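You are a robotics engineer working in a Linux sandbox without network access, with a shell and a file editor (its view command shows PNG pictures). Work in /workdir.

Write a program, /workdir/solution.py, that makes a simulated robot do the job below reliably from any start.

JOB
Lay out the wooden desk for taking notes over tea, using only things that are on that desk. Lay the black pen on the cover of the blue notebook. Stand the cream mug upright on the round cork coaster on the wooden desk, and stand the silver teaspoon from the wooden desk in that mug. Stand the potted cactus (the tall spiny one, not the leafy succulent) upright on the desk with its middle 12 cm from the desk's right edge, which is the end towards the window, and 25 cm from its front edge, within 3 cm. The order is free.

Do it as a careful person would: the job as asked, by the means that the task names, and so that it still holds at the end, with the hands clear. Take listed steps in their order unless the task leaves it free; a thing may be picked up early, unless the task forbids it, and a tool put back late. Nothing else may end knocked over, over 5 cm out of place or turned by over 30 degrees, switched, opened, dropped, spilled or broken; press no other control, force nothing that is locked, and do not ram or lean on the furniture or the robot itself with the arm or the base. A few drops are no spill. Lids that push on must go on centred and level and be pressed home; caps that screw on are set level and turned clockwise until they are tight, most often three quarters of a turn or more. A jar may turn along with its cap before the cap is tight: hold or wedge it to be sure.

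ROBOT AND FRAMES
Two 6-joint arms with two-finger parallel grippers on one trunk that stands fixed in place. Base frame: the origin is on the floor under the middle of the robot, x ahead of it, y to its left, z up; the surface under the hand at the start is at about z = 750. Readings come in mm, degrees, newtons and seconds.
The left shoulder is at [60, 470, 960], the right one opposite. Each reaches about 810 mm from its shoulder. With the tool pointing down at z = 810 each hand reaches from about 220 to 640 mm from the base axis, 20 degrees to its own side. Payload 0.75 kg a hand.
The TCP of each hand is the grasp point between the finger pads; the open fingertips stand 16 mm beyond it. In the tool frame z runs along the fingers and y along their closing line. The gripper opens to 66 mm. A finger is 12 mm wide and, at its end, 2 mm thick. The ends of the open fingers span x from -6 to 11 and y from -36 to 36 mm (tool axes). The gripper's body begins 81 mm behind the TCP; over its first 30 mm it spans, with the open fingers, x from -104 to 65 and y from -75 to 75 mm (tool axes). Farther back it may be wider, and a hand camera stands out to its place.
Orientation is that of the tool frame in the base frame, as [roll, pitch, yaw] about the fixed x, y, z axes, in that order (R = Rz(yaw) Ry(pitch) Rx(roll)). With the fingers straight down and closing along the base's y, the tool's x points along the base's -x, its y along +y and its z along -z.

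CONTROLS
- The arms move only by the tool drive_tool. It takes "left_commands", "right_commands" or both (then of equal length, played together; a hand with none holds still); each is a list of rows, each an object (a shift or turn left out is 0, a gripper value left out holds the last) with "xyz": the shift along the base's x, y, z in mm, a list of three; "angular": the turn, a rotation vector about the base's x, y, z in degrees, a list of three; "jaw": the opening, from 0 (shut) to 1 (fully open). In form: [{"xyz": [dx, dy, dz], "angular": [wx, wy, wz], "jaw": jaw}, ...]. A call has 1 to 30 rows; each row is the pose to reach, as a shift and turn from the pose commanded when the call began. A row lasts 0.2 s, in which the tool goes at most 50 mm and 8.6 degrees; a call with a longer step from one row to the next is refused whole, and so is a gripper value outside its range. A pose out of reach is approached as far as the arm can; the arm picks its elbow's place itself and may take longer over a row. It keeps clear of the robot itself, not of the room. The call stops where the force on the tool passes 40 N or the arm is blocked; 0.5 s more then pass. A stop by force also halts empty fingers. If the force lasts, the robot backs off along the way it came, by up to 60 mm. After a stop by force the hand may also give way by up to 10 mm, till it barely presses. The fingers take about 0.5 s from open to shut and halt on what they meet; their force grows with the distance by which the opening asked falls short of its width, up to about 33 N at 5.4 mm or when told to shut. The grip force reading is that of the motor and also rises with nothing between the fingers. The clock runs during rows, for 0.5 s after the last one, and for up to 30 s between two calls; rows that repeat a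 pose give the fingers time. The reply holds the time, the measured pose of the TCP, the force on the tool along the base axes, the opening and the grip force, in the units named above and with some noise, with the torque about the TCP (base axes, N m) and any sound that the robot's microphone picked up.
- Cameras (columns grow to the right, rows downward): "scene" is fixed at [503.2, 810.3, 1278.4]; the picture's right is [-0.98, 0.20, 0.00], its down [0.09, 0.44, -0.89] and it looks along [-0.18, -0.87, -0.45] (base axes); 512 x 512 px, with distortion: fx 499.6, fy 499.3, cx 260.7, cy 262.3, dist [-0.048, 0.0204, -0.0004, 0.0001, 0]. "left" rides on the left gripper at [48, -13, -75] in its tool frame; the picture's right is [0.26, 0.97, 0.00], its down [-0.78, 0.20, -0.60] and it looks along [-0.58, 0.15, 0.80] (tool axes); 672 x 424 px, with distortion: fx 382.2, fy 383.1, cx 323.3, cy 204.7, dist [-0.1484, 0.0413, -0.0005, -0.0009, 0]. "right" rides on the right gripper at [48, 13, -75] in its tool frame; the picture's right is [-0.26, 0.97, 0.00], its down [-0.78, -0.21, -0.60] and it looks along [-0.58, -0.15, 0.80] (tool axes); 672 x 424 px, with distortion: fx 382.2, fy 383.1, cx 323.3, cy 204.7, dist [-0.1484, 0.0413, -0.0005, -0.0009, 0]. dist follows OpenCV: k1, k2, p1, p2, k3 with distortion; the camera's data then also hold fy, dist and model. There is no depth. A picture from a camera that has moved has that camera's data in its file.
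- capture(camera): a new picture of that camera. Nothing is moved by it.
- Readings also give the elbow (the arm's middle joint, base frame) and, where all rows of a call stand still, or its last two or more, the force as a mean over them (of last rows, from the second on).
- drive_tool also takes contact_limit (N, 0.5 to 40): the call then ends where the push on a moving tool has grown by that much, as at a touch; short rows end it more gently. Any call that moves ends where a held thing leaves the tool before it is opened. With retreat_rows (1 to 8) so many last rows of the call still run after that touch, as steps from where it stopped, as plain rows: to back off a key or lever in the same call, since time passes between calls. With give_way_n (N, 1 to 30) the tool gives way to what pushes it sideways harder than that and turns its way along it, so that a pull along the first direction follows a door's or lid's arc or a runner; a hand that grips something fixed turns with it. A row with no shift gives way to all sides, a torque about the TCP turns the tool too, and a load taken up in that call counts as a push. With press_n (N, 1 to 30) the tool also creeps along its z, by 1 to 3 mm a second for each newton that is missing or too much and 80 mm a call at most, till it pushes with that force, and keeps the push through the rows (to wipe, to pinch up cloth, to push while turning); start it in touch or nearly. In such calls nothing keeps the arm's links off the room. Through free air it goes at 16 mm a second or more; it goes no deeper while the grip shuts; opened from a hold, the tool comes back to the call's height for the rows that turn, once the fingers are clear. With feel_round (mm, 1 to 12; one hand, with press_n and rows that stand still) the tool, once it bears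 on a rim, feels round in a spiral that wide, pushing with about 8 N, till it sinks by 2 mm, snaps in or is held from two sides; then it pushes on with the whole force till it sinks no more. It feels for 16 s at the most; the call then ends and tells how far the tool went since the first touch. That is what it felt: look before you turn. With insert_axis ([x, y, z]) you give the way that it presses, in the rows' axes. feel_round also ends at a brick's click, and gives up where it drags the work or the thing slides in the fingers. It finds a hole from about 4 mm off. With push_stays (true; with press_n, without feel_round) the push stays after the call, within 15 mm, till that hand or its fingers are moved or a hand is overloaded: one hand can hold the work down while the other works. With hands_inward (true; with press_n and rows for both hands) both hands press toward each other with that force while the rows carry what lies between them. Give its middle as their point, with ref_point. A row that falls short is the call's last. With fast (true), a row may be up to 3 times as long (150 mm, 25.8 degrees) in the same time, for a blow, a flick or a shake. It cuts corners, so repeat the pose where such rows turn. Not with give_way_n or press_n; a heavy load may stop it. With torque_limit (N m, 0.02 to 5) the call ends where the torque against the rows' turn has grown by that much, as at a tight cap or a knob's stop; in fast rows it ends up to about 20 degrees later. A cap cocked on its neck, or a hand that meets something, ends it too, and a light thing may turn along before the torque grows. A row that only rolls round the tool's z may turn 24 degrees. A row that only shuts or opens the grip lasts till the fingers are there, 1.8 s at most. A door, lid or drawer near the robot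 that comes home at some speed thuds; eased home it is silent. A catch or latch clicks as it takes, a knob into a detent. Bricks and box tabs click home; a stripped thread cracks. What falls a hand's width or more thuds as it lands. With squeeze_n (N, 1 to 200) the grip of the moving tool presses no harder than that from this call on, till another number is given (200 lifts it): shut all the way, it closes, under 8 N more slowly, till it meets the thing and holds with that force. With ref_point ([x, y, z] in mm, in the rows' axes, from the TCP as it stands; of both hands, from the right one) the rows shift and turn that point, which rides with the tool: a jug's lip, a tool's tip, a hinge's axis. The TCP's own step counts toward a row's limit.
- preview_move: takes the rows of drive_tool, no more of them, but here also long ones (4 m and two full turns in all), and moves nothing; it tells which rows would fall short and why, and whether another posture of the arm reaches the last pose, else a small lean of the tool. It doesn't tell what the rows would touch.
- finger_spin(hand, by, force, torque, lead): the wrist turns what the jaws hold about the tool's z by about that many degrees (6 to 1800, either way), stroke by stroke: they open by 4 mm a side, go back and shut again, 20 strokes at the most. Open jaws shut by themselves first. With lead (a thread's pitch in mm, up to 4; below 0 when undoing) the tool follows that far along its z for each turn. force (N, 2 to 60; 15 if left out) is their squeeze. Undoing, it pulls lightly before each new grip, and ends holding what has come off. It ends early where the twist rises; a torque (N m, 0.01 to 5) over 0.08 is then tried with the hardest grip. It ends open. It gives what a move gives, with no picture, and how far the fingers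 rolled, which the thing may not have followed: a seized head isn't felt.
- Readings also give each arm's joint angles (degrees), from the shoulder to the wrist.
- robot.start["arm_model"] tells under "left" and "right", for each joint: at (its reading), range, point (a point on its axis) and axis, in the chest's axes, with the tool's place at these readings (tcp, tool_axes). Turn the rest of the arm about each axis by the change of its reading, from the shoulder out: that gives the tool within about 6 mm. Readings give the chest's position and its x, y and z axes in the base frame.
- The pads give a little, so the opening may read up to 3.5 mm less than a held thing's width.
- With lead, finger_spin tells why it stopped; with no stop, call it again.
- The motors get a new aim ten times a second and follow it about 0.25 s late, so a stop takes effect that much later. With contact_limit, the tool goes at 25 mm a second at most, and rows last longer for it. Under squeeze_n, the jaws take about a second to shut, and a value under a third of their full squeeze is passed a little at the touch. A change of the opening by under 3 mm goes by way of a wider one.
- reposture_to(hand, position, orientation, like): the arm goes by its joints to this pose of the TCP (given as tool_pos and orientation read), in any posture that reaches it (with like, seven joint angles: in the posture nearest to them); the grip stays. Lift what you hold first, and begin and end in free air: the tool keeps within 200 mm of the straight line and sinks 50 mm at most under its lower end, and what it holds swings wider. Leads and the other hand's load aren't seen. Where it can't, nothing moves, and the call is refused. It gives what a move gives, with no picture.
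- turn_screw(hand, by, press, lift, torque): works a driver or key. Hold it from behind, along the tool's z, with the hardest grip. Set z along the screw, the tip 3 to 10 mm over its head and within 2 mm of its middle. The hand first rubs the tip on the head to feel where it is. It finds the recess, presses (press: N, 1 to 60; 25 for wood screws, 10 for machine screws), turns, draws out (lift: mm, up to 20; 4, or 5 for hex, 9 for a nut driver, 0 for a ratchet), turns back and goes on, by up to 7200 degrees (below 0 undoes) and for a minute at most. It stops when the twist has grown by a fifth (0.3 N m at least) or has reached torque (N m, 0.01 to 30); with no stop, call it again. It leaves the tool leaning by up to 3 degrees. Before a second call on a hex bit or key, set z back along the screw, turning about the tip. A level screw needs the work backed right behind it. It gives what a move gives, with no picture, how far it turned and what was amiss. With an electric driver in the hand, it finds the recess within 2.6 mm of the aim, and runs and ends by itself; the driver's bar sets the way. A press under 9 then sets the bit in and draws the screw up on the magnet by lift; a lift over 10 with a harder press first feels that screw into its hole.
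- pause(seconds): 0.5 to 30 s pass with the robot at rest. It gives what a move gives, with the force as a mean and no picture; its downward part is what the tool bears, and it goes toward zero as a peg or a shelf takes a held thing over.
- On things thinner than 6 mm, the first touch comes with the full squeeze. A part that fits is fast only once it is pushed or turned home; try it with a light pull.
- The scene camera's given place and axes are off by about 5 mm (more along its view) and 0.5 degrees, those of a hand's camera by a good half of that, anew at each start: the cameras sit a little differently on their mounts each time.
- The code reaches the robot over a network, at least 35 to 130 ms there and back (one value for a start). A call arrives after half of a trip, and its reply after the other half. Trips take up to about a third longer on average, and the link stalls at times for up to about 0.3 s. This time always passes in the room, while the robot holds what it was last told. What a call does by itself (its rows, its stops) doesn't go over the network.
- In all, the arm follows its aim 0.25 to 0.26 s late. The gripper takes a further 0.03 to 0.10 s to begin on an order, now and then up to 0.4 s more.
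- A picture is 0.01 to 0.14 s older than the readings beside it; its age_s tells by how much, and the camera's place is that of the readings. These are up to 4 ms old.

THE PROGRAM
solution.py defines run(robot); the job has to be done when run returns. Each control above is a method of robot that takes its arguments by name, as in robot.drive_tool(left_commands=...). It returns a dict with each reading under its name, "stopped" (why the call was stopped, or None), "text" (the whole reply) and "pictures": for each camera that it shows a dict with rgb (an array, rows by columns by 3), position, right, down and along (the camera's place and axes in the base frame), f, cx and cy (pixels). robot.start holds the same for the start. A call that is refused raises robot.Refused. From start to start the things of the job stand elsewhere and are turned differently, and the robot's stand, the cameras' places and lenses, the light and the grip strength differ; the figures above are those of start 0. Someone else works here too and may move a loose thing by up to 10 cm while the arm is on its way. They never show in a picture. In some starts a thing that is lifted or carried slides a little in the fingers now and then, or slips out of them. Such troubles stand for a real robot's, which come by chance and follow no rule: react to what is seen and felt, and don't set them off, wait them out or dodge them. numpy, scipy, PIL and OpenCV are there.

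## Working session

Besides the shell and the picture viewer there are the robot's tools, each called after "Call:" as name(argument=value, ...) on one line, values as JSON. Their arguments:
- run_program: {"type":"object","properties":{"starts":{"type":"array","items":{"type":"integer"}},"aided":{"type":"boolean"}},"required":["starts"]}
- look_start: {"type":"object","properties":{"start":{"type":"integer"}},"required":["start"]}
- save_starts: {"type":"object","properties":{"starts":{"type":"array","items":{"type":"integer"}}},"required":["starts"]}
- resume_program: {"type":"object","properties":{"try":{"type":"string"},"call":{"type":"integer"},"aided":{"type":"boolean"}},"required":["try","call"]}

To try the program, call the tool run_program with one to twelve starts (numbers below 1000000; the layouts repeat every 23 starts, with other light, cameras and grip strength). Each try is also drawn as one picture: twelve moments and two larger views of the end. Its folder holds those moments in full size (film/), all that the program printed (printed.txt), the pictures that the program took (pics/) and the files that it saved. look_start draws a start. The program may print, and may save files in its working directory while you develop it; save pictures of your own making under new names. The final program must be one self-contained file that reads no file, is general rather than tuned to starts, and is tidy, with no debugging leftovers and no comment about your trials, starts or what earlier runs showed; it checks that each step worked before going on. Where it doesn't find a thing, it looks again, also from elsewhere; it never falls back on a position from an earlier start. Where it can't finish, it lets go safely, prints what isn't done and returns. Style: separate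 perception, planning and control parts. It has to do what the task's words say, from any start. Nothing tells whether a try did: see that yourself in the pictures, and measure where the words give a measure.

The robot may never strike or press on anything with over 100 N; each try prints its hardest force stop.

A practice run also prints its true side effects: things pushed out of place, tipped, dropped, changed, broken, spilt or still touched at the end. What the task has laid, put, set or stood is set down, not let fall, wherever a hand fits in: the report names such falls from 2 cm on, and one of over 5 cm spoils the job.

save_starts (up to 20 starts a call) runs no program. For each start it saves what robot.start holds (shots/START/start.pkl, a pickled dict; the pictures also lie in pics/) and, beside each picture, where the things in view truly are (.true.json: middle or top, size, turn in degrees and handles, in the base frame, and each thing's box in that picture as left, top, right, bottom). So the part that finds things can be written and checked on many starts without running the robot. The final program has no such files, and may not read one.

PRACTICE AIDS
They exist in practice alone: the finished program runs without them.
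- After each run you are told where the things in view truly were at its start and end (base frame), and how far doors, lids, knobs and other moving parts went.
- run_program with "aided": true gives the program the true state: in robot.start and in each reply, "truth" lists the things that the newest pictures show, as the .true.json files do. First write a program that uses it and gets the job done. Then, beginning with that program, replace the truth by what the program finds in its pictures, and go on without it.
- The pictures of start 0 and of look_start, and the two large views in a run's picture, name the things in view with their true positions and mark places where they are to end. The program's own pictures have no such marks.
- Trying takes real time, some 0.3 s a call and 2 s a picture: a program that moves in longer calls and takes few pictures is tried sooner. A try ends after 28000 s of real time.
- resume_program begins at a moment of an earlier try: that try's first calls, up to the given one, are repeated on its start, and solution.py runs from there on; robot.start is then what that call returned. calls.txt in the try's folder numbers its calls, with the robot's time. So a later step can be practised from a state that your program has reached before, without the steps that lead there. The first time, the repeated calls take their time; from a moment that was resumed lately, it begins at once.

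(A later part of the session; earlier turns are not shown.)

```bash
cd /workdir && head -250 src/p5_plan.py
```

```text
# ======================================================================================================
# Planning: free space, ways through it, places to look from
# ======================================================================================================

ALOFT_Z = DESK_Z + 150
BODY_SPHERES = np.array([(x, y, -89, 15) for x in (-9, 9) for y in (-62, -31, 0, 31, 62)]
                        + [(50, y, -81, 16) for y in (-13, 13)] + [(-85, y, -118, 27) for y in (-8, 8)]
                        + [(-52, 0, -120, 20), (-16, 0, -118, 28), (0, 0, -145, 34), (0, 0, -175, 34), (0, 0, -200, 38)], float)
FINGER_SPHERES = 24


def other_hand(hand):
    return HANDS[1 - HANDS.index(hand)]


def hand_spheres(gap):
    """The fingers and then the rest of the hand as spheres (x, y, z, radius) in the tool frame."""
    z, edge, side = combinations((15, 5, -9, -27, -47, -67), (0, 1), (-1, 1))
    share = np.minimum((FINGERTIP - z) / 63, 1)
    radius = 1 + 13 * share
    x = np.where(edge, 8 + 7 * share, -1 - 12 * share)
    return np.vstack([np.stack([x, side * (gap / 2 + radius), z, radius], -1), BODY_SPHERES])


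def arm_spheres(model, joints, gap=FULL_GAP):
    """The hand and the forearm as spheres in the base frame, for an array of joint vectors."""
    elbow, wrist, tool = model.chain(joints)
    hand, shares = hand_spheres(gap), np.linspace(0.17, 1, 6)[:, None]
    centres = np.concatenate([transform(tool, hand[:, :3]), wrist[..., None, :] + shares * (elbow - wrist)[..., None, :]], -2)
    radii = np.broadcast_to(np.r_[hand[:, 3], [40] * len(shares)], centres.shape[:-1])
    return np.concatenate([centres, radii[..., None]], -1)


def body_points(name):
    """Points that fill a thing, in its own frame."""
    clouds = []
    for part in SHAPES[name]:
        low, high = part.points.min(0), part.points.max(0)
        if part.is_round:
            clouds += [ring(high[0], z, 12) for z in np.linspace(low[2], high[2], 3)]
        else:
            clouds.append(np.stack(combinations(*[np.linspace(a, b, int((b - a) / 25) + 2) for a, b in zip(low, high)]), -1))
    return np.vstack(clouds)


def slab_distance(sideways, upward):
    return np.hypot(np.maximum(sideways, 0), np.maximum(upward, 0)) + np.minimum(np.maximum(sideways, upward), 0)


def part_distance(points, pose, part):
    """Distance of points from the box or cylinder round a part."""
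    low, high = part.points.min(0), part.points.max(0)
    local = np.abs((points - pose[:3, 3]) @ pose[:3, :3] - (low + high) / 2)
    x, y, z = np.moveaxis(local - (high - low) / 2, -1, 0)
    return slab_distance(norm(local[..., :2]) - high[0] if part.is_round else slab_distance(x, y), z) - part.fringe


def workable(joints, margin=rad(4)):
    """Whether joint vectors keep off the joints' stops, the stretched elbow and the straight wrist."""
    low, margin = np.maximum(JOINT_RANGE[0], rad([-120, -104, 27, -175, 11, -175])), margin * np.array([1, 0.35, 1, 1, 1, 1])
    with np.errstate(invalid="ignore"):
        return ((joints > low + margin) & (joints < JOINT_RANGE[1] - margin)).all(-1)


def travel(a, b):
    return norm((a - b) * [1.5, 1.5, 1.2, 0.8, 0.8, 0.5])


def joint_line(start, end):
    return np.linspace(start, end, int(np.abs(end - start).max() / rad(1.5)) + 2)


def pose_line(start, end):
    spin = turn_between(start, end)
    shares = np.linspace(0, 1, int(max(norm(end[:3, 3] - start[:3, 3]) / 6, norm(spin) / rad(2))) + 2)[:, None]
    return frame(Rotation.from_rotvec(shares * spin).as_matrix() @ start[:3, :3],
                 start[:3, 3] + shares * (end[:3, 3] - start[:3, 3]))


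TRUNK = [Thing("trunk", np.eye(4), [block("grey", TRUNK_LOW, TRUNK_HIGH), block("grey", (-900, -380, 0), (0, 380, 2000))])] + [
    Thing("trunk", upright(*SHOULDER[hand][:2]), [lathe("grey", [(100, 83), (100, 105)]), lathe("grey", [(75, 83), (75, 290)])])
    for hand in HANDS]
TRUNK_GUARD = 9.0   # the robot itself keeps the hand, as its motors read it, this far from the trunk
Load = namedtuple("Load", "name pose")


class Space:
    """The room that one arm has: the desk, all that stands on it, the trunk and the other arm."""

    def __init__(self, hand, model, scene, others, load=None):
        self.hand, self.model, self.scene, self.others, self.load = hand, model, scene, others, load
        self.obstacles = TRUNK + scene.fixtures() + list(scene.things.values())
        if scene.monitor is None:
            self.obstacles.append(Thing("unseen", np.eye(4), [block("grey", (540, -900, 0), (1500, 900, 1300))]))

    def carrying(self, load):
        space = copy.copy(self)
        space.load = load
        return space

    def without(self, name):
        space = self.carrying(None)
        space.obstacles = [thing for thing in self.obstacles if thing.name != name]
        return space

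    def supposing(self, thing):
        scene = copy.copy(self.scene)
        scene.things = {**scene.things, thing.name: thing}
        return Space(self.hand, self.model, scene, self.others)

    def _distances(self, points):
        """For each piece of the surroundings, its name and the distance of the points from it."""
        yield "desk", points[..., 2] - DESK_Z
        if self.scene.clutter is not None:
            cells = np.clip(DESK_GRID.cell(points), 0, np.array(DESK_GRID.shape) - 1).astype(int)
            yield "clutter", slab_distance(self.scene.clutter[cells[..., 0], cells[..., 1]], points[..., 2] - DESK_Z - 48)
        for thing in self.obstacles:
            for index, part in enumerate(thing.parts):
                yield (thing.name, index), part_distance(points, thing.pose, part)

    def room_round(self, points, ignore=()):
        """Least distance of each cloud of points from what is on and round the desk."""
        return np.min([free.min(-1) for name, free in self._distances(points) if name != "desk" and name[0] not in ignore], 0)

    @staticmethod
    def _sphere_distance(points, spheres):
        squares = np.sum(points ** 2, -1)[..., None] + np.sum(spheres[:, :3] ** 2, -1) - 2 * points @ spheres[:, :3].T
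        return np.min(np.sqrt(np.maximum(squares, 0)) - spheres[:, 3], -1)

    def clearance(self, joints, gap=FULL_GAP, touch=(), load=None):
        """Least free distance round the arm and its load; the fingers and the load may meet what is named in touch."""
        load, good = load or self.load, workable(joints, rad(1))
        joints, borne = np.where(good[..., None], joints, 0), ()
        spheres, as_read = arm_spheres(self.model, joints, gap), arm_spheres(NOMINAL_ARM[self.hand], joints, gap)[..., :3]
        points, radii = spheres[..., :3], spheres[..., 3]
        body = slice(FINGER_SPHERES, radii.shape[-1])
        least = np.minimum(np.min(self._sphere_distance(points[..., ::2, :], self.others) - radii[..., ::2], -1) - 35,
                           np.min(part_distance(as_read, TRUNK[0].pose, TRUNK[0].parts[0]) - radii - TRUNK_GUARD, -1))
        if load:
            borne = ("mug", "spoon") if load.name == "mug" and self.scene.spoon_stands() else (load.name,)
            carried = transform(self.model.pose(joints) @ load.pose, body_points(load.name))
            points, radii = np.concatenate([points, carried], -2), np.concatenate([radii, 0 * carried[..., 0]], -1)
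        for name, distance in self._distances(points):
            if name[0] not in borne:
                free = distance - radii
                least = np.minimum(least, np.min(free[..., body] if name in touch or name[0] in touch else free, -1))
        return np.where(good, least, -np.inf)

    def straight(self, start, pose):
        """Joint path on which the tool goes straight to a pose, or None."""
        return self.through(pose_line(self.model.pose(start), pose))

    def through(self, poses):
        path = self.model.solve(poses)
        return path if workable(path, rad(-2)).all() and np.abs(np.diff(path, axis=0)).max() < rad(14) else None

    def is_free(self, path, gap, margin=18.0):
        """Whether a path keeps the margin, or as much of it as its tight ends allow."""
        if path is None:
            return False
        free = self.clearance(path, gap)
        gone = np.r_[0, np.cumsum(norm(np.diff(self.model.pose(path)[:, :3, 3], axis=0)))]
        needed = np.minimum(free[0] + 0.12 * gone, free[-1] + 0.12 * (gone[-1] - gone)) - 4
        return bool(np.all(free >= np.minimum(needed, margin)))

    def _lowest(self, joints, gap):
        spheres = arm_spheres(self.model, joints, gap)
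        lowest = np.min(spheres[..., 2] - spheres[..., 3], -1)
        if self.load:
            carried = transform(self.model.pose(joints) @ self.load.pose, body_points(self.load.name))
            lowest = np.minimum(lowest, carried[..., 2].min(-1))
        return lowest

    def climb(self, joints, gap, height=ALOFT_Z):
        """Joint path that takes the hand above a height without turning it, or None."""
        rise, pose = height - self._lowest(joints, gap), self.model.pose(joints)
        if rise < 5:
            return joints[None]
        inward = unit((SHOULDER[self.hand] - pose[:3, 3]) * [1, 1, 0])
        for aside in [np.zeros(3), 30 * inward, 70 * inward, *ring(50, 0, 8)]:
            path = self.straight(joints, shifted(pose, rise * UP + aside))
            if self.is_free(path, gap, 10):
                return path
        return None

    def route(self, start, end, gap=FULL_GAP, height=ALOFT_Z):
        """Joint path that climbs to a height, crosses and comes down again, or None."""
        up, down = self.climb(start, gap, height), self.climb(end, gap, height)
        up, down = start[None] if up is None else up, end[None] if down is None else down
        a, b, random = up[-1], down[-1], np.random.default_rng(0)
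        tucks = [rad([0, -t, t * bend, 0, 0, 0]) for t in (0, 6, 14, 25, 40) for bend in (0, 0.8)]
        detours = [(tuck, tuck) for tuck in tucks[1:]]
        detours += sorted(rad(random.normal([0, -15, 5, 0, 0, 0], 20, (80, 2, 6))), key=lambda pair: travel(pair, 0).sum())
        for first, second in detours:
            stops = [a, 0.75 * a + 0.25 * b + first, 0.25 * a + 0.75 * b + second, b]
            path = np.vstack([joint_line(p, q) for p, q in zip(stops, stops[1:])])
            lowest = self._lowest(path, gap)
            if lowest.min() > min(height, lowest[0], lowest[-1]) - 12 and self.is_free(path, gap, 25):
                return np.vstack([up, path, down[::-1]])
        return None

    def level_route(self, start, end, gap):
        """Joint path on which the tool only turns about the vertical, as low as is safe, or None."""
        first, last = self.model.pose(start), self.model.pose(end)
        yaw = yaw_of(last @ inverse(first))
        inward = unit((SHOULDER[self.hand] - (first[:3, 3] + last[:3, 3]) / 2) * [1, 1, 0])
        shares = np.linspace(0, 1, 70)
        bulge = np.minimum(np.minimum(shares, 1 - shares) * 4, 1)[:, None]
        for rise, aside, spin in itertools.product((0, 40, 85, 125), (0, 60, -60, 130, -130), (yaw, yaw - 2 * np.pi * np.sign(yaw))):
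            for turning in (shares, ramp(shares, 0.4, 1), ramp(shares, 0, 0.6)):
                places = first[:3, 3] + shares[:, None] * (last - first)[:3, 3] + rise * UP + bulge * aside * inward
                across = frame(turn(2, spin * turning) @ first[:3, :3], places)
                path = self.through(np.vstack([pose_line(first, across[0]), across, pose_line(across[-1], last)]))
                if self.is_free(path, gap, 14):
                    return path
        return None

    def viewpoints(self, sample, mount, points, near, distance, elevation, seen_from=(), ignore=(), height=ALOFT_Z,
                   along=np.zeros(3)):
        """Postures from which the hand's camera shows the points, best first; sample is any view of that camera.

        Those are preferred that are near a posture, look along a line, and differ from the places seen from before.
        """
        random, count, middle = np.random.default_rng(1), 9000, points.mean(0)
        axes = tool_axes(random.uniform(-np.pi, np.pi, count), rad(55) * random.random(count), random.uniform(-np.pi, np.pi, count))
        aims = unit(np.c_[random.uniform(-0.1, 0.1, count), random.uniform(-0.28, 0.12, count), np.ones(count)])
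        rays = np.einsum("nij,nj->ni", axes @ mount[:3, :3], aims)
        ranges = distance * random.uniform(0.85, 1.9, count)
        cameras = frame(axes @ mount[:3, :3], middle - rays * ranges[:, None])
        joints = self.model.solve(cameras @ inverse(mount))
        cost = 2 * ranges / distance + 0.7 * travel(joints, near) + (np.arcsin(-rays[:, 2]) - elevation) ** 2 * 6
        cost -= 5 * np.abs(rays @ along)
        for eye in seen_from:
            cost += 4 * ramp(rays @ unit(middle - eye), 0.75, 1)
        pick = np.flatnonzero(workable(joints, rad(8)))
        pick = pick[self._lowest(joints[pick], FULL_GAP) > height - 5]
        pick = pick[np.argsort(cost[pick])[:900]]
        pick = np.concatenate([some[self.clearance(joints[some]) > 25] for some in np.array_split(pick, 12)])
        if not len(pick):
            return joints[pick]
        shown = sample.sample(sample.clear, sample.project(transform(sample.pose @ inverse(cameras[pick]), points))) > 250
        lines = points[:, None] + (cameras[pick, None, None, :3, 3] - points[:, None]) * np.linspace(0.04, 0.9, 20)[:, None]
        for name, free in self._distances(lines):
            if name not in ("desk", "clutter") and name[0] not in ignore:
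                shown &= free.min(-1) > 2
        for line, flags in zip(np.moveaxis(lines, 1, 0), shown.T):
            flags &= self._sphere_distance(line, self.others).min(-1) > 8
        order = np.argsort(cost[pick] - 8 * shown.mean(1))
        return joints[pick[order[shown.mean(1)[order] > 0.25]]]
```

```bash
cd /workdir && tail -n +251 src/p5_plan.py
```

```text
# ======================================================================================================
# Planning: grasps and places
# ======================================================================================================

Options = namedtuple("Options", "poses costs")
Handling = namedtuple("Handling", "open_gap held_gap release_gap back_off lift press touch")
HANDLING = {
    "pen": Handling(28, 10, 24, 65, 30, 2.0, ("desk", "clutter", "pen")),
    "spoon": Handling(24, 6, 20, 65, 30, 2.5, ("desk", "clutter", "spoon")),
    "mug": Handling(30, 8, 26, 65, 30, 0.0, ("desk", "clutter", ("mug", 0))),
    "cactus": Handling(FULL_GAP, 58, FULL_GAP, 65, 25, 0.0, ("desk", "clutter", ("cactus", 0))),
}
Pick = namedtuple("Pick", "hand grasp hover lifts put cost")
Put = namedtuple("Put", "goal release above away cost")
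AWKWARD = 5.5


def flat_grasps(thing):
    """Tool poses that pinch a pen or a spoon's handle with the fingertips down on what it lies on.

    The fingers tilt along the thing. At a cost they close askew, or lean across it, which lifts one off a flat handle.
    """
    is_spoon = thing.name == "spoon"
    choices = np.array(combinations((-52, -44, -36, -28, -14, 0, 14) if is_spoon else (-30, -15, 0, 15, 30), rad(np.arange(-50, 51, 10)),
                                    rad([-24, -12, 0, 12, 24]), rad([-40, -20, 0, 20, 40]), (0, np.pi)))
    along, tilt, lean, skew, roll = choices[:, choices[2] * choices[3] == 0]
    axes = turn(0, lean) @ tool_axes(skew, tilt, roll)
    tips = transform(frame(axes), [(-2.1, 0, FINGERTIP), (8.9, 0, FINGERTIP)])
    lowest = tips[np.arange(len(tips)), tips[..., 2].argmin(1)]
    pinch = np.c_[(lowest + tips.mean(1))[:, :2] / 2, lowest[:, 2]]
    origins = np.c_[along, 4 * np.tan(lean), 5 * np.abs(np.sin(lean))] - pinch
    if is_spoon:
        costs = np.abs(along + 40) / 30 + np.abs(tilt - rad(25)) * 1.5 + np.abs(lean) * (10 + 25 * ramp(along, -14, -36))
    else:
        costs = np.abs(along) / 30 + np.abs(tilt) * 2 + np.abs(lean) * 5
    return Options(thing.pose @ frame(axes, origins), costs + np.abs(skew) * 3 + (np.abs(tilt) > rad(45)))


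def skew_of(thing, grasps):
    """By how much fingers that shut on a thin thing turn it, till it lies square between them."""
    closing = grasps[..., :2, 1] @ thing.pose[:2, :2]
    return np.arctan(-closing[..., 0] / closing[..., 1]) if thing.name in THIN else np.zeros(grasps.shape[:-2])


def pinched(thing, grasps):
    """The poses of a thing once the fingers have shut on it."""
    pinch = transform(grasps, [(3, 0, FINGERTIP - 3)])[..., 0, :]
    return frame(turn(2, skew_of(thing, grasps)), pinch) @ frame(origin=-pinch) @ thing.pose


def mug_grasps(mug):
    """Tool poses that pinch the mug's wall from above, leaning along the wall."""
    around, tilt, roll = combinations(rad(np.arange(45, 316, 15)), rad(np.arange(-50, 51, 10)), (0, np.pi))
    axes = tool_axes(np.pi / 2, tilt, roll)
    on_rim = np.c_[np.full(len(tilt), MUG_RADIUS - 3), -7 * np.sin(tilt), np.full(len(tilt), MUG_HEIGHT)]
    broad_edge_down = np.maximum(axes[:, 2, 0], 0)
    poses = frame(turn(2, around)) @ frame(axes, on_rim) @ upright(-2.5, 0, z=16 - 6 * broad_edge_down)
    return Options(mug.pose @ poses, tilt ** 2 * 3 + broad_edge_down + 0.3 * np.abs(np.sin(around)))


def pot_grasps(cactus):
    """Tool poses that take the cactus by its pot, well under the rim, with the fingers closing level."""
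    heading, tilt, roll, z = combinations(rad(np.arange(0, 360, 10)), rad(np.arange(20, 66, 7.5)), (0, np.pi), (33, 40, 47))
    poses = cactus.pose @ frame(tool_axes(heading, tilt, roll), z[:, None] * UP) @ frame(origin=(-3, 0, 2))
    level = np.abs(poses[:, 2, 1]) < 0.1
    return Options(poses[level], ((tilt - rad(50)) ** 2 * 4 + (z - 33) / 12)[level])


GRASPS = {"pen": flat_grasps, "spoon": flat_grasps, "mug": mug_grasps, "cactus": pot_grasps}
TARGET = {"pen": "notebook", "mug": "coaster", "spoon": "mug", "cactus": None}
CACTUS_FROM_FRONT, CACTUS_FROM_RIGHT = 250.0, 120.0


def final_places(name, scene):
    """The poses in which a thing may be let go to do its part of the job."""
    target, yaws = scene.things.get(TARGET[name]), rad(np.arange(0, 360, 15))
    if name == "pen":
        x, y, yaw = combinations((-30, 0, 30), (0,), yaws)
        overhang = np.abs(x) + 71 * np.abs(np.cos(yaw))
        keep = overhang < 64
        return Options((target.pose @ upright(x, y, yaw, NOTEBOOK_HEIGHT))[keep], (overhang / 60)[keep] ** 2)
    if name == "mug":
        return Options(upright(*target.place[:2], yaws, DESK_Z + COASTER_HEIGHT), np.zeros(len(yaws)))
    if name == "spoon":
        heading, lean = combinations(yaws, rad([8, 14, 20]))
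        return Options(spoon_poses_in(target, heading, lean, 42 * np.tan(lean), MUG_FLOOR + 2), np.abs(lean - rad(18)) * 3)
    x, y, yaw = combinations((-9, 0, 9), (-9, 0, 9), yaws)
    goal = scene.desk.point(CACTUS_FROM_FRONT, CACTUS_FROM_RIGHT)
    return Options(upright(goal[0] + x, goal[1] + y, yaw), np.hypot(x, y) / 2.5)


def leaning_too(places):
    """The places, and at a cost the same with a lean from which a thing rights itself."""
    leans = frame(Rotation.from_rotvec(ring(rad(6), 0, 6)).as_matrix(), 3 * UP)
    return Options(np.concatenate([places.poses, *(places.poses @ leans[:, None])]),
                   np.concatenate([places.costs, np.tile(places.costs + 2, len(leans))]))


def is_done(name, scene):
    """Whether a thing is, as far as is known, where the job wants it."""
    thing, target = scene.things.get(name), scene.things.get(TARGET[name])
    if thing is None or TARGET[name] and target is None:
        return False
    if name == "pen":
        ends = transform(inverse(target.pose) @ thing.pose, [(-66, 0, 0), (66, 0, 0)])
        return bool((np.abs(ends[:, :2]) < (77, 105)).all())
    if name == "spoon":
        return scene.spoon_stands() and scene.spoon_is_at_mug(MUG_RADIUS)
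    goal = target.place if target else scene.desk.point(CACTUS_FROM_FRONT, CACTUS_FROM_RIGHT)
    return thing.is_upright and norm((thing.place - goal)[:2]) < (11 if target else 20)


def tightness(clearance):
    """Cost of passing this close to something."""
    return np.where(clearance < 3, np.inf, 3 * (1 - np.clip(clearance, 0, 25) / 25) ** 2)


def strain(joints):
    """Cost of postures near the ends of the arm's range."""
    cost = 1.5 * ramp(joints[..., 2], rad(65), rad(30)) + ramp(joints[..., 4], rad(35), rad(14)) + ramp(joints[..., 1], rad(65), rad(69))
    return np.where(workable(joints), np.nan_to_num(cost), np.inf)


def backed_off(poses, distance):
    return poses @ frame(origin=(0, 0, -distance))


def plan_puts(space, name, holds, starts, base_costs, places):
    """Ways to set a thing down, best first, as (index of the hold, Put); holds are its poses in the tool frame."""
    handling, model = HANDLING[name], space.model
    costs, tools = base_costs[:, None] + places.costs, inverse(holds)
    for some in np.array_split(np.flatnonzero(base_costs < np.inf), costs.size // 30000 + 1):
        joints = model.solve(places.poses @ tools[some, None])
        costs[some] += strain(joints) + 0.5 * np.nan_to_num(travel(joints, starts[some, None]))
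    order = np.argsort(costs, axis=None)[:min(np.isfinite(costs).sum(), 2400)]
    into_mug = points_down(places.poses[0])
    touch = ("desk", ("mug", 0) if into_mug else TARGET[name] if places.poses[0, 2, 3] > DESK_Z + 1 else None)
    for first in range(0, len(order), 400):
        i, j = np.unravel_index(order[first:first + 400], costs.shape)
        poses, load = places.poses[j] @ tools[i], Load(name, holds[i])
        if into_mug:
            tips = transform(places.poses[j], [SPOON_TIP])[:, 0]
            above = shifted(poses, space.scene.things["mug"].place + (MUG_HEIGHT + 18) * UP - tips)
            away = shifted(backed_off(poses, 35), 25 * UP)
        else:
            above, away = shifted(poses, handling.lift * UP), backed_off(poses, handling.back_off)
        free = [space.clearance(model.solve(poses), handling.release_gap, touch, load),
                space.clearance(model.solve(above), handling.held_gap, touch, load),
                space.without(name).clearance(model.solve(away), FULL_GAP)]
        if into_mug:
            free.append(space.without(name).clearance(model.solve(poses), handling.release_gap) + 6)
        total = costs[i, j] + tightness(np.min(free, 0)) + strain(model.solve(above)) + 0.5 * strain(model.solve(away))
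        for k in np.argsort(total)[:np.isfinite(total).sum()]:
            yield i[k], Put(places.poses[j[k]], poses[k], above[k], away[k], total[k])


def carry_path(space, start, put):
    """Joint path that takes the load to the pose above its place, or None."""
    gap, end = HANDLING[space.load.name].held_gap, space.model.solve(put.above)
    if space.straight(end, put.release) is None:
        return None
    stays_level = (put.above @ inverse(space.model.pose(start)))[2, 2] > 0.9
    path = space.level_route(start, end, gap) if stays_level or space.load.name not in THIN else None
    if path is None and (space.load.name in THIN or not stays_level):
        path = space.route(start, end, gap, DESK_Z + 40)
    return path


def lift_shifts(space, name):
    """The shifts by which a thing is raised, and drawn out from under what overhangs it or in from the end of the reach."""
    thing, lift = space.scene.things[name], HANDLING[name].lift * UP
    asides = np.vstack([np.zeros(3)] + [ring(radius, 0, 16) for radius in (15, 30, 50)])
    room = space.room_round(transform(thing.pose, body_points(name)) + (asides + lift)[:, None], (name, "notebook", "coaster", *THIN))
    inward = (SHOULDER[space.hand] - thing.place) * [1, 1, 0]
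    wished = 50 * unit(inward) * ramp(norm(inward), 610, 680)
    aside = asides[np.argmax(np.minimum(room, 14) - 0.1 * norm(asides - wished))]
    return [10 * UP, aside + 8 * UP, aside + lift] if room[0] < 14 and aside.any() else [0.25 * aside + 14 * UP, aside + lift]


def plan_pick(space, name, places, near):
    """The best grasp of a thing by one arm from which it can be brought to one of the places, or None."""
    thing, handling, model = space.scene.things[name], HANDLING[name], space.model
    (grasps, costs), lifts = GRASPS[name](thing), lift_shifts(space, name)
    stages = [grasps, backed_off(grasps, handling.back_off / 2), backed_off(grasps, handling.back_off), shifted(grasps, lifts[-1])]
    stages = model.solve(np.array(stages))
    costs = costs + strain(stages).max(0)
    for tried in space.scene.tried_grasps:
        costs += 0.7 * ramp(norm((grasps - tried)[:, :3, 3]) + LEVER * norm(turn_between(tried, grasps)), 30, 0)
    grasps, (at, halfway, hover, lifted), costs = grasps[costs < np.inf], stages[:, costs < np.inf], costs[costs < np.inf]
    if not len(costs):
        return None
    holds = inverse(grasps) @ pinched(thing, grasps)
    touch = handling.touch + (("notebook", "coaster") if thing.place[2] > DESK_Z + 1 else ())
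    free = [space.clearance(at, handling.open_gap, touch), space.clearance(halfway, handling.open_gap, touch),
            space.clearance(hover), space.clearance(lifted, handling.held_gap, touch, Load(name, holds))]
    costs = costs + tightness(np.min(free, 0)) + 0.4 * travel(hover, near)
    failures = np.zeros(len(costs))
    for i, put in plan_puts(space, name, holds, lifted, costs, places):
        if failures[i] >= 3:
            continue
        if space.straight(hover[i], grasps[i]) is not None:
            if carry_path(space.carrying(Load(name, holds[i])), lifted[i], put) is not None:
                return Pick(space.hand, grasps[i], hover[i], lifts, put, put.cost)
        failures[i] += 1
        if failures.sum() > 24:
            break
    return None


def best_pick(spaces, name, places, postures):
    """The best pick by any of the arms, which stand at these postures; or None."""
    picks = [plan_pick(space, name, places, postures[space.hand]) for space in spaces]
    return min(filter(None, picks), key=lambda pick: pick.cost, default=None)


def free_places(space, name, near):
    """Poses on bare desk round a place, at which a thing may be put down for the time being."""
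    x, y, yaw = combinations(np.arange(-200, 201, 50), np.arange(-250, 251, 50), rad(np.arange(0, 360, 45)))
    poses = upright(near[0] + x, near[1] + y, yaw)
    points = transform(poses, body_points(name))
    room = space.room_round(points, (name,))
    keep = (room > 20) & space.scene.desk.holds(points, 40).all(-1)
    return Options(poses[keep], (np.hypot(x, y) / 120 + 2 * ramp(room, 70, 20))[keep])


def halfway_places(spaces, name, places, postures):
    """Free places from which a thing is easier to bring to its final place than from where it is."""
    scene = spaces[0].scene
    poses, costs = free_places(spaces[0], name, scene.things[name].place)
    nearest = np.argsort(costs + np.random.default_rng(0).uniform(0, 1.2, len(costs)))[:36]
    onward = np.full(len(poses), np.inf)
    for index in nearest:
        pick = best_pick([space.supposing(Thing(name, poses[index])) for space in spaces], name, places, postures)
        onward[index] = pick.cost if pick else np.inf
    keep = onward < min(onward.min() + 1.5, AWKWARD)
    return Options(poses[keep], onward[keep] - onward.min()) if keep.any() else None
```

```bash
cd /workdir && cat src/p6_control.py src/p7_look.py
```

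```text
# ======================================================================================================
# Control
# ======================================================================================================

class Trouble(Exception):
    """A step did not work out."""


class ForceStop(Trouble):
    """The robot ended a move because of its force reading."""


class Arms:
    """Drives the soft joints along joint paths, leading each joint by the lag that it has shown in that direction."""

    START_LAG = rad([0, 0.9, 0.3, 0, 0, 0])
    USUAL_LAG = rad([[-0.2, -0.4, -0.15, -0.3, -0.1, -0.3], [0.2, 0.45, 0.6, 0.3, 0.35, 0.3]])
    SAG = rad([[0, 0.5, 0, 0, 0, 0], [0, 1.3, 0, 0, 0, 0]])
    LEEWAY = rad([0.4, 0.9, 0.9, 0.8, 0.9, 0.8])

    def __init__(self, robot, loads):
        self.robot, self.reply, self.loads = robot, robot.start, loads
        self.commanded = {hand: self.joints(hand) - self.START_LAG for hand in HANDS}
        self.extra_lag = {hand: np.zeros((2, 6)) for hand in HANDS}

    def joints(self, hand):
        return read_joints(self.reply, hand)

    def gap(self, hand):
        return self.reply[hand + "_finger_gap"]

    def _lags(self, hand, joints):
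        """How far the joints stay from their aims at a posture, when they run up and when they run down."""
        burden = 0.45 if self.loads[hand] and self.loads[hand].name not in THIN else 0.0
        outreach = np.sin(joints[1] + UPPER_ARM_BEND) + np.sin(joints[1] + joints[2])
        return self.USUAL_LAG + self.SAG * (outreach + burden) + self.extra_lag[hand]

    def _resting_aim(self, hand):
        return self.joints(hand) - self._lags(hand, self.joints(hand)).mean(0)

    def _drive(self, commands, gap=None):
        """Sends joint commands as rows, one for each; raises Trouble where the robot stops short."""
        count = max(len(joints) for joints in commands.values())
        jaw = {} if gap is None else {"jaw": gap / FULL_GAP}
        for first in range(0, count, 30):
            indices = np.arange(first, min(first + 30, count))
            batch, rows = {hand: joints.take(indices, 0, mode="clip") for hand, joints in commands.items()}, {}
            for hand, joints in batch.items():
                start, poses = NOMINAL_ARM[hand].pose(self.commanded[hand]), NOMINAL_ARM[hand].pose(joints)
                rows[hand + "_commands"] = [{"xyz": (pose - start)[:3, 3].tolist(),
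                                             "angular": np.degrees(turn_between(start, pose)).tolist(), **jaw} for pose in poses]
            try:
                self.reply = self.robot.drive_tool(**rows)
            except self.robot.Refused as refusal:
                raise Trouble(f"a move was refused: {refusal}") from refusal
            stop, short = self.reply["stopped"], re.search(r"hand out of reach[^:]*: row (\d+)", self.reply["text"])
            for hand, joints in batch.items():
                self.commanded[hand] = self._resting_aim(hand) if stop or short else joints[-1]
            if stop:
                raise (ForceStop if "force" in stop else Trouble)(stop.split(";")[0])
            if short and first + int(short[1]) < count - 2:
                raise Trouble("the arm does not reach that far")

    def _commands(self, hand, path, speed):
        """Joint commands, one a row, that take the arm along a path, and the way each joint runs at its end."""
        now = self.joints(hand)
        path = np.vstack([now, path])
        poses = NOMINAL_ARM[hand].pose(path)
        steps = np.max([norm(np.diff(poses[:, :3, 3], axis=0)) / (0.2 * speed), norm(turn_between(poses[:-1], poses[1:])) / rad(7),
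                        np.abs(np.diff(path, axis=0)).max(1) / rad(4 + 5 * ramp(path[1:, 2], rad(45), rad(75)))], 0)
        clock = np.r_[0, np.cumsum(steps + 1e-9)]
        paces = np.ones(int(np.ceil(clock[-1])) + 1)
        paces[[0, -1]] = 0.5
        stops = np.stack([np.interp(np.cumsum(paces) / paces.sum() * clock[-1], clock, joint) for joint in path.T], -1)
        commands, turning_point, running = [self.commanded[hand]], now, np.zeros(6)
        for stop in stops:
            moved = np.abs(stop - turning_point) > rad([0.06, 0.06, 0.08, 0.25, 0.2, 0.4])
            running = np.where(moved, np.sign(stop - turning_point), running)
            turning_point = np.where(moved, stop, turning_point)
            command = np.where(running == 0, commands[0], stop - np.where(running > 0, *self._lags(hand, stop)))
            before, after = NOMINAL_ARM[hand].pose(np.array([commands[-1], command]))
            pieces = int(max(norm((after - before)[:3, 3]) / 47, norm(turn_between(before, after)) / rad(8.2))) + 1
            commands.extend(np.linspace(commands[-1], command, pieces + 1)[1:])
        return np.array(commands[1:] + commands[-1:]), running

    def _learn(self, hand, running):
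        """Takes note of the lags after a free move; what goes beyond their leeway is put down to the aim itself."""
        joints, ways = self.joints(hand), [running > 0, running < 0]
        surprise = np.where(ways, joints - self.commanded[hand] - self._lags(hand, joints), 0)
        extra = self.extra_lag[hand] + 0.8 * surprise + 0.6 * surprise[::-1]
        self.extra_lag[hand] = np.clip(extra, -self.LEEWAY, self.LEEWAY)
        self.commanded[hand] = self.commanded[hand] + np.select(ways, extra - self.extra_lag[hand])

    def follow(self, paths, speed=200.0, may_touch=False, resumptions=3):
        """Moves one arm or both along joint paths.

        The friction of a nearly straight arm can read as force enough to stop it in free air; it then goes on slowly.
        """
        plans = {hand: self._commands(hand, path, speed) for hand, path in paths.items()}
        try:
            self._drive({hand: commands for hand, (commands, _) in plans.items()})
        except ForceStop:
            note("FORCE STOP", [np.degrees(self.joints(hand)[2]).round() for hand in paths])
            if not resumptions or min(self.joints(hand)[2] for hand in paths) > rad(68):
                raise
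            rest = {hand: path[np.argmin(travel(path, self.joints(hand))):] for hand, path in paths.items()}
            return self.follow(rest, min(speed, 60), may_touch, 0 if may_touch else resumptions - 1)
        for hand, (_, running) in plans.items():
            note("  moved", hand, "miss", (NOMINAL_ARM[hand].pose(self.joints(hand)) - NOMINAL_ARM[hand].pose(paths[hand][-1]))[:3, 3], "run", running.astype(int), "lag", np.degrees(self.joints(hand) - self.commanded[hand]), "F", self.reply[hand + "_force"], "REACH" * ("out of reach" in self.reply["text"]))
            if not may_touch:
                self._learn(hand, running)

    def set_gap(self, hand, gap, rows=3):
        """Moves the fingers; a stop by force halts them and eases the arm, so they then get a second go."""
        try:
            self._drive({hand: np.tile(self.commanded[hand], (rows, 1))}, gap)
        except ForceStop:
            self._drive({hand: np.tile(self.commanded[hand], (rows, 1))}, gap)

    def relax(self, hand, share=1.0):
        """Aims the joints at where they are, or by a share of that, so that the arm neither presses nor creeps."""
        aim = self.commanded[hand] + share * (self._resting_aim(hand) - self.commanded[hand])
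        with contextlib.suppress(ForceStop):
            self._drive({hand: np.linspace(self.commanded[hand], aim, 3)[1:]})


REST = ((330, -440, 1080), (20, 0, 0))


def posture(hand, station):
    """Joint vector for a station that is given for the right hand as place and (heading, tilt, roll) in degrees."""
    mirror = 1 if hand == "right" else -1
    place, angles = np.multiply(station[0], (1, mirror, 1)), rad(station[1]) * (mirror, 1, mirror)
    return NOMINAL_ARM[hand].solve(frame(tool_axes(*angles), place))


class Rig:
    """The calibrated arms in the room, with what they hold."""

    def __init__(self, robot, calibration, scene):
        self.loads = dict.fromkeys(HANDS)
        self.arms, self.calibration, self.scene = Arms(robot, self.loads), calibration, scene

    def tool(self, hand):
        return self.calibration.arm(hand).pose(self.arms.joints(hand))

    def spheres(self, hand, joints=None):
        joints = self.arms.joints(hand) if joints is None else joints
        return arm_spheres(self.calibration.arm(hand), joints, self.arms.gap(hand))

    def space(self, hand, other_joints=None):
        others = self.spheres(other_hand(hand), other_joints)
        return Space(hand, self.calibration.arm(hand), self.scene, others, self.loads[hand])

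    def held(self, hand):
        """The thing in a hand, where the hand has taken it."""
        load = self.loads[hand]
        return Thing(load.name, self.tool(hand) @ load.pose)

    def grips(self, hand):
        """Whether the fingers stand as far apart as their load should hold them."""
        expected = HANDLING[self.loads[hand].name].held_gap
        return max(expected - 20, 0.6) < self.arms.gap(hand) < expected + 7

    def go(self, hand, joints):
        """Takes a hand to a posture by a free way; tells whether there was one."""
        path = self.space(hand).route(self.arms.joints(hand), joints, self.arms.gap(hand))
        if path is not None:
            self.arms.follow({hand: path})
        return path is not None

    def rest(self, hand):
        return travel(self.arms.joints(hand), posture(hand, REST)) < 0.15 or self.go(hand, posture(hand, REST))

    def slide(self, hand, pose, speed=60.0, may_touch=False):
        """Moves the tool straight to a pose, and tells by how much it misses it."""
        path = self.space(hand).straight(self.arms.joints(hand), pose)
        if path is None:
            raise Trouble("the arm cannot go straight on")
        self.arms.follow({hand: path}, speed, may_touch)
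        return (self.tool(hand) - pose)[:3, 3]

    def settle(self, hand, pose, tolerance=1.2):
        """Corrects the tool's place in free air till the readings show it at a pose."""
        for _ in range(4):
            if norm((self.tool(hand) - pose)[:3, 3]) < tolerance:
                return
            self.slide(hand, pose)


# ======================================================================================================
# The job: looking
# ======================================================================================================

SURVEY = [((420, -430, 1020), (20, 15, -130)), ((350, -440, 1140), (85, -25, -20)), ((400, -320, 1100), (-5, 10, -100)),
          ((360, -300, 1040), (20, 20, 0)), ((420, -150, 1100), (35, 15, 100)), ((280, -190, 1110), (-10, -30, 0)),
          ((310, -160, 1070), (0, -10, -30))]


def key_points(thing):
    """A few points that a picture of the thing should show."""
    points = transform(thing.pose, body_points(thing.name))
    chosen = [points[np.argmax(norm(points - points.mean(0)))]]
    while len(chosen) < 9:
        chosen.append(points[np.argmax(norm(points[:, None] - np.array(chosen)).min(1))])
    return np.array(chosen)


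class Lookout:
    """Takes the cameras to where they are needed, and keeps the scene up to date from their pictures."""

    def __init__(self, robot, rig):
        self.robot, self.rig, self.scene, self.calibration = robot, rig, rig.scene, rig.calibration
        self.casts = {}
        self.samples = {hand: self.view_of(hand, robot.start["pictures"][hand], alone=True) for hand in HANDS}

    def view_of(self, camera, picture, alone=False):
        """A calibrated view with the robot's own parts masked."""
        view = View(camera, picture)
        if camera in HANDS:
            view.joints = read_joints(self.rig.arms.reply, camera, view.stated @ inverse(self.calibration.stated_mount[camera]))
        view.pose = self.calibration.camera_pose(view)
        for hand in HANDS:
            if hand == camera:
                tool = view.pose @ inverse(self.calibration.mount(hand))
                for side in (-1, 1):
                    view.hide(transform(tool, finger_corners(self.rig.arms.gap(hand), side)), 8 if self.calibration.views else 18)
            elif not alone:
                view.hide_spheres(self.rig.spheres(hand))
        return view

    def photograph(self, camera):
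        return self.view_of(camera, self.robot.capture(camera=camera)["pictures"][camera])

    def glance(self, hand, calibrate=True):
        """A sight from where a hand stands."""
        for holder in filter(self.rig.loads.get, HANDS):
            self.scene.put(self.rig.held(holder))
        view = self.photograph(hand)
        if calibrate:
            self.calibration.extend(view, list(self.scene.things.values()))
        return Sight(view, self.casts[hand])

    def look(self, hands, points, distance, elevation, earlier=(), near=None, calibrate=True, **wishes):
        """A sight of some points, from a new side, by the first free hand that can show them; else None."""
        for hand in itertools.filterfalse(self.rig.loads.get, hands):
            postures = self.rig.space(hand).viewpoints(
                self.samples[hand], self.calibration.mount(hand), points, self.rig.arms.joints(hand) if near is None else near,
                distance, rad(elevation), [sight.view.eye for sight in earlier], **wishes)
            if any(self.rig.go(hand, joints) for joints in postures[:6]):
                return self.glance(hand, calibrate)
        note("no viewpoint", hands, points.mean(0))
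        return None

    def nearest_hands(self, place):
        return sorted(HANDS, key=lambda hand: norm(self.rig.tool(hand)[:3, 3] - place) + norm(SHOULDER[hand] - place))

    def survey(self):
        """Looks over the desk from high up, calibrates, and finds the desk and all that is on it."""
        scene, arms = self.scene, self.rig.arms
        views = [self.view_of(hand, self.robot.start["pictures"][hand]) for hand in HANDS]
        for station in SURVEY:
            arms.follow({hand: joint_line(arms.joints(hand), posture(hand, station)) for hand in HANDS})
            views += [self.photograph(camera) for camera in HANDS + ("scene",) * (station == SURVEY[1])]
        arms.follow({hand: joint_line(arms.joints(hand), posture(hand, REST)) for hand in HANDS})
        self.calibration.learn(views)
        wood = desk_surface(self.calibration.grains)[0]
        if len(wood) < 20000:
            raise Trouble("the wooden desk was not found")
        self.casts = {hand: colour_cast([view for view in views if view.camera == hand], wood[::50]) for hand in HANDS}
        sights = [Sight(view, self.casts[view.camera]) for view in views if view.camera in HANDS]
        scene.desk = find_desk(self.calibration.grains, sights)
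        self.find_monitor(sights + [Sight(view) for view in views if view.camera == "scene"])
        scene.take_stock(sights)
        self.calibration.polish(list(scene.things.values()))
        for name in list(scene.things):
            scene.relocate(name, sights, 20)
        scene.map_clutter(sights)
        self.find_edges(sights)

    def find_monitor(self, sights):
        """Looks toward the back of the desk with each hand in turn, till the views agree well on the monitor."""
        back, extra = transform(self.scene.desk.pose, [(560, y, z) for y in (180, 320, 460) for z in (140, 260)]), []
        for _ in range(3):
            for hand in HANDS:
                extra += filter(None, [self.look([hand], back, 380, 22, extra, calibrate=False, ignore=("unseen",),
                                                 height=DESK_Z + 220)])
                self.rig.rest(hand)
            monitor = find_monitor(sights + extra, self.scene.desk)
            if monitor.support > 0.5:
                break
        if monitor.support > 0.25:
            self.scene.monitor = monitor

    def find_edges(self, sights):
        """Measures the desk's edges, with more looks at one that the pictures do not show well."""
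        scene, extra = self.scene, []
        scene.desk = find_desk(self.calibration.grains, sights)
        while not all(scene.desk.edges_seen) and len(extra) < 2:
            across, along = combinations((-60, 0, 60), (20, 120, 220))
            local = (along + 150, across) if scene.desk.edges_seen[0] else (across + Desk.DEPTH, along)
            sight = self.look(("right", "left"), transform(scene.desk.pose, np.c_[local[0], local[1], 0 * along]), 330, 35, extra)
            if sight is None:
                return
            extra.append(sight)
            scene.desk = find_desk(self.calibration.grains, sights + extra)

    def locate(self, name, hands=None, near=None):
        """Looks at a thing from close by, then from elsewhere, then all over the desk; tells whether it was found."""
        scene, sights = self.scene, []
        if name == "spoon" and scene.spoon_is_at_mug(MUG_RADIUS + 20) and self.look_into_mug():
            return True
        for distance in (230, 330, 420) if name in scene.things else ():
            thing = scene.things[name]
            sight = self.look(hands or self.nearest_hands(thing.place), key_points(thing), distance,
                              50 if name in ("mug", "cactus") else 62, sights, near, ignore=(name, "notebook", "coaster"))
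            if sight:
                sights.append(sight)
                if scene.relocate(name, sights):
                    self.check_bystanders(sights, name)
                    return True
        return self.search(name, sights)

    def look_into_mug(self):
        """Looks into the mug from at least two sides; tells whether the spoon stands in it."""
        scene, sights = self.scene, []
        for distance in (220, 220, 260, 300):
            mug = scene.things["mug"]
            sights += filter(None, [self.look(self.nearest_hands(mug.place), mug.place + ring(55, MUG_HEIGHT + 10, 8), distance, 70,
                                              sights, ignore=("mug", "spoon"))])
            if sights and scene.relocate("mug", sights) and len(sights) > 1 and scene.find_standing_spoon(sights):
                self.check_bystanders(sights, "mug")
                return True
        return False

    def search(self, name, sights):
        """Forgets where a thing was, and sweeps the desk for it."""
        self.scene.things.pop(name, None)
        for u, v in ((150, 150), (420, 150), (150, 450), (400, 400), (200, 680), (580, 100)):
            points = self.scene.desk.point(u, v) + ring(110, 0, 8)
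            hands = sorted(HANDS, key=lambda hand: norm(SHOULDER[hand] - points.mean(0)))
            self.rig.rest(hands[1])
            sights += filter(None, [self.look(hands, points, 380, 65, calibrate=False, ignore=tuple(SHAPES))])
        self.scene.take_stock(sights)
        return name in self.scene.things or name == "spoon" and "mug" in self.scene.things and self.look_into_mug()

    def check_bystanders(self, sights, *but):
        """Follows up things that the pictures show to have been moved; tells whether there were any."""
        held = [load.name for load in self.rig.loads.values() if load]
        gone = self.scene.gone_from_place([name for name in self.scene.things if name not in held + list(but)], sights)
        return any([self.scene.relocate(name, sights) for name in gone])

    def check_hold(self, hand, sights):
        """Takes note of how a thing now hangs in a hand; tells whether the pictures show it."""
        name, tool = self.rig.loads[hand].name, self.rig.tool(hand)
        self.scene.put(self.rig.held(hand))
        found = self.scene.find_held(name, tool, sights)
        self.rig.loads[hand] = Load(name, inverse(tool) @ self.scene.things[name].pose)
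        return found

    def watch(self, hand, target):
        """Looks, also with the free hand, at a load and at the target under it; tells of each whether it was found."""
        names = [name for name in (self.rig.loads[hand].name, target) if name]
        sights, closing_line = [self.glance(hand)], self.rig.tool(hand)[:3, 1]
        points = np.vstack([key_points(self.scene.things[name]) for name in names])
        for distance in (270, 300, 420):
            sights += filter(None, [self.look([other_hand(hand)], points, distance, 38, sights, ignore=names,
                                              height=DESK_Z + 110, along=closing_line * (names[0] == "spoon"))])
            if names[0] == "spoon" and distance < 300:
                continue
            found = self.check_hold(hand, sights), target is None or self.scene.relocate(target, sights)
            if all(found):
                self.check_bystanders(sights[1:], target)
                break
        return found
```

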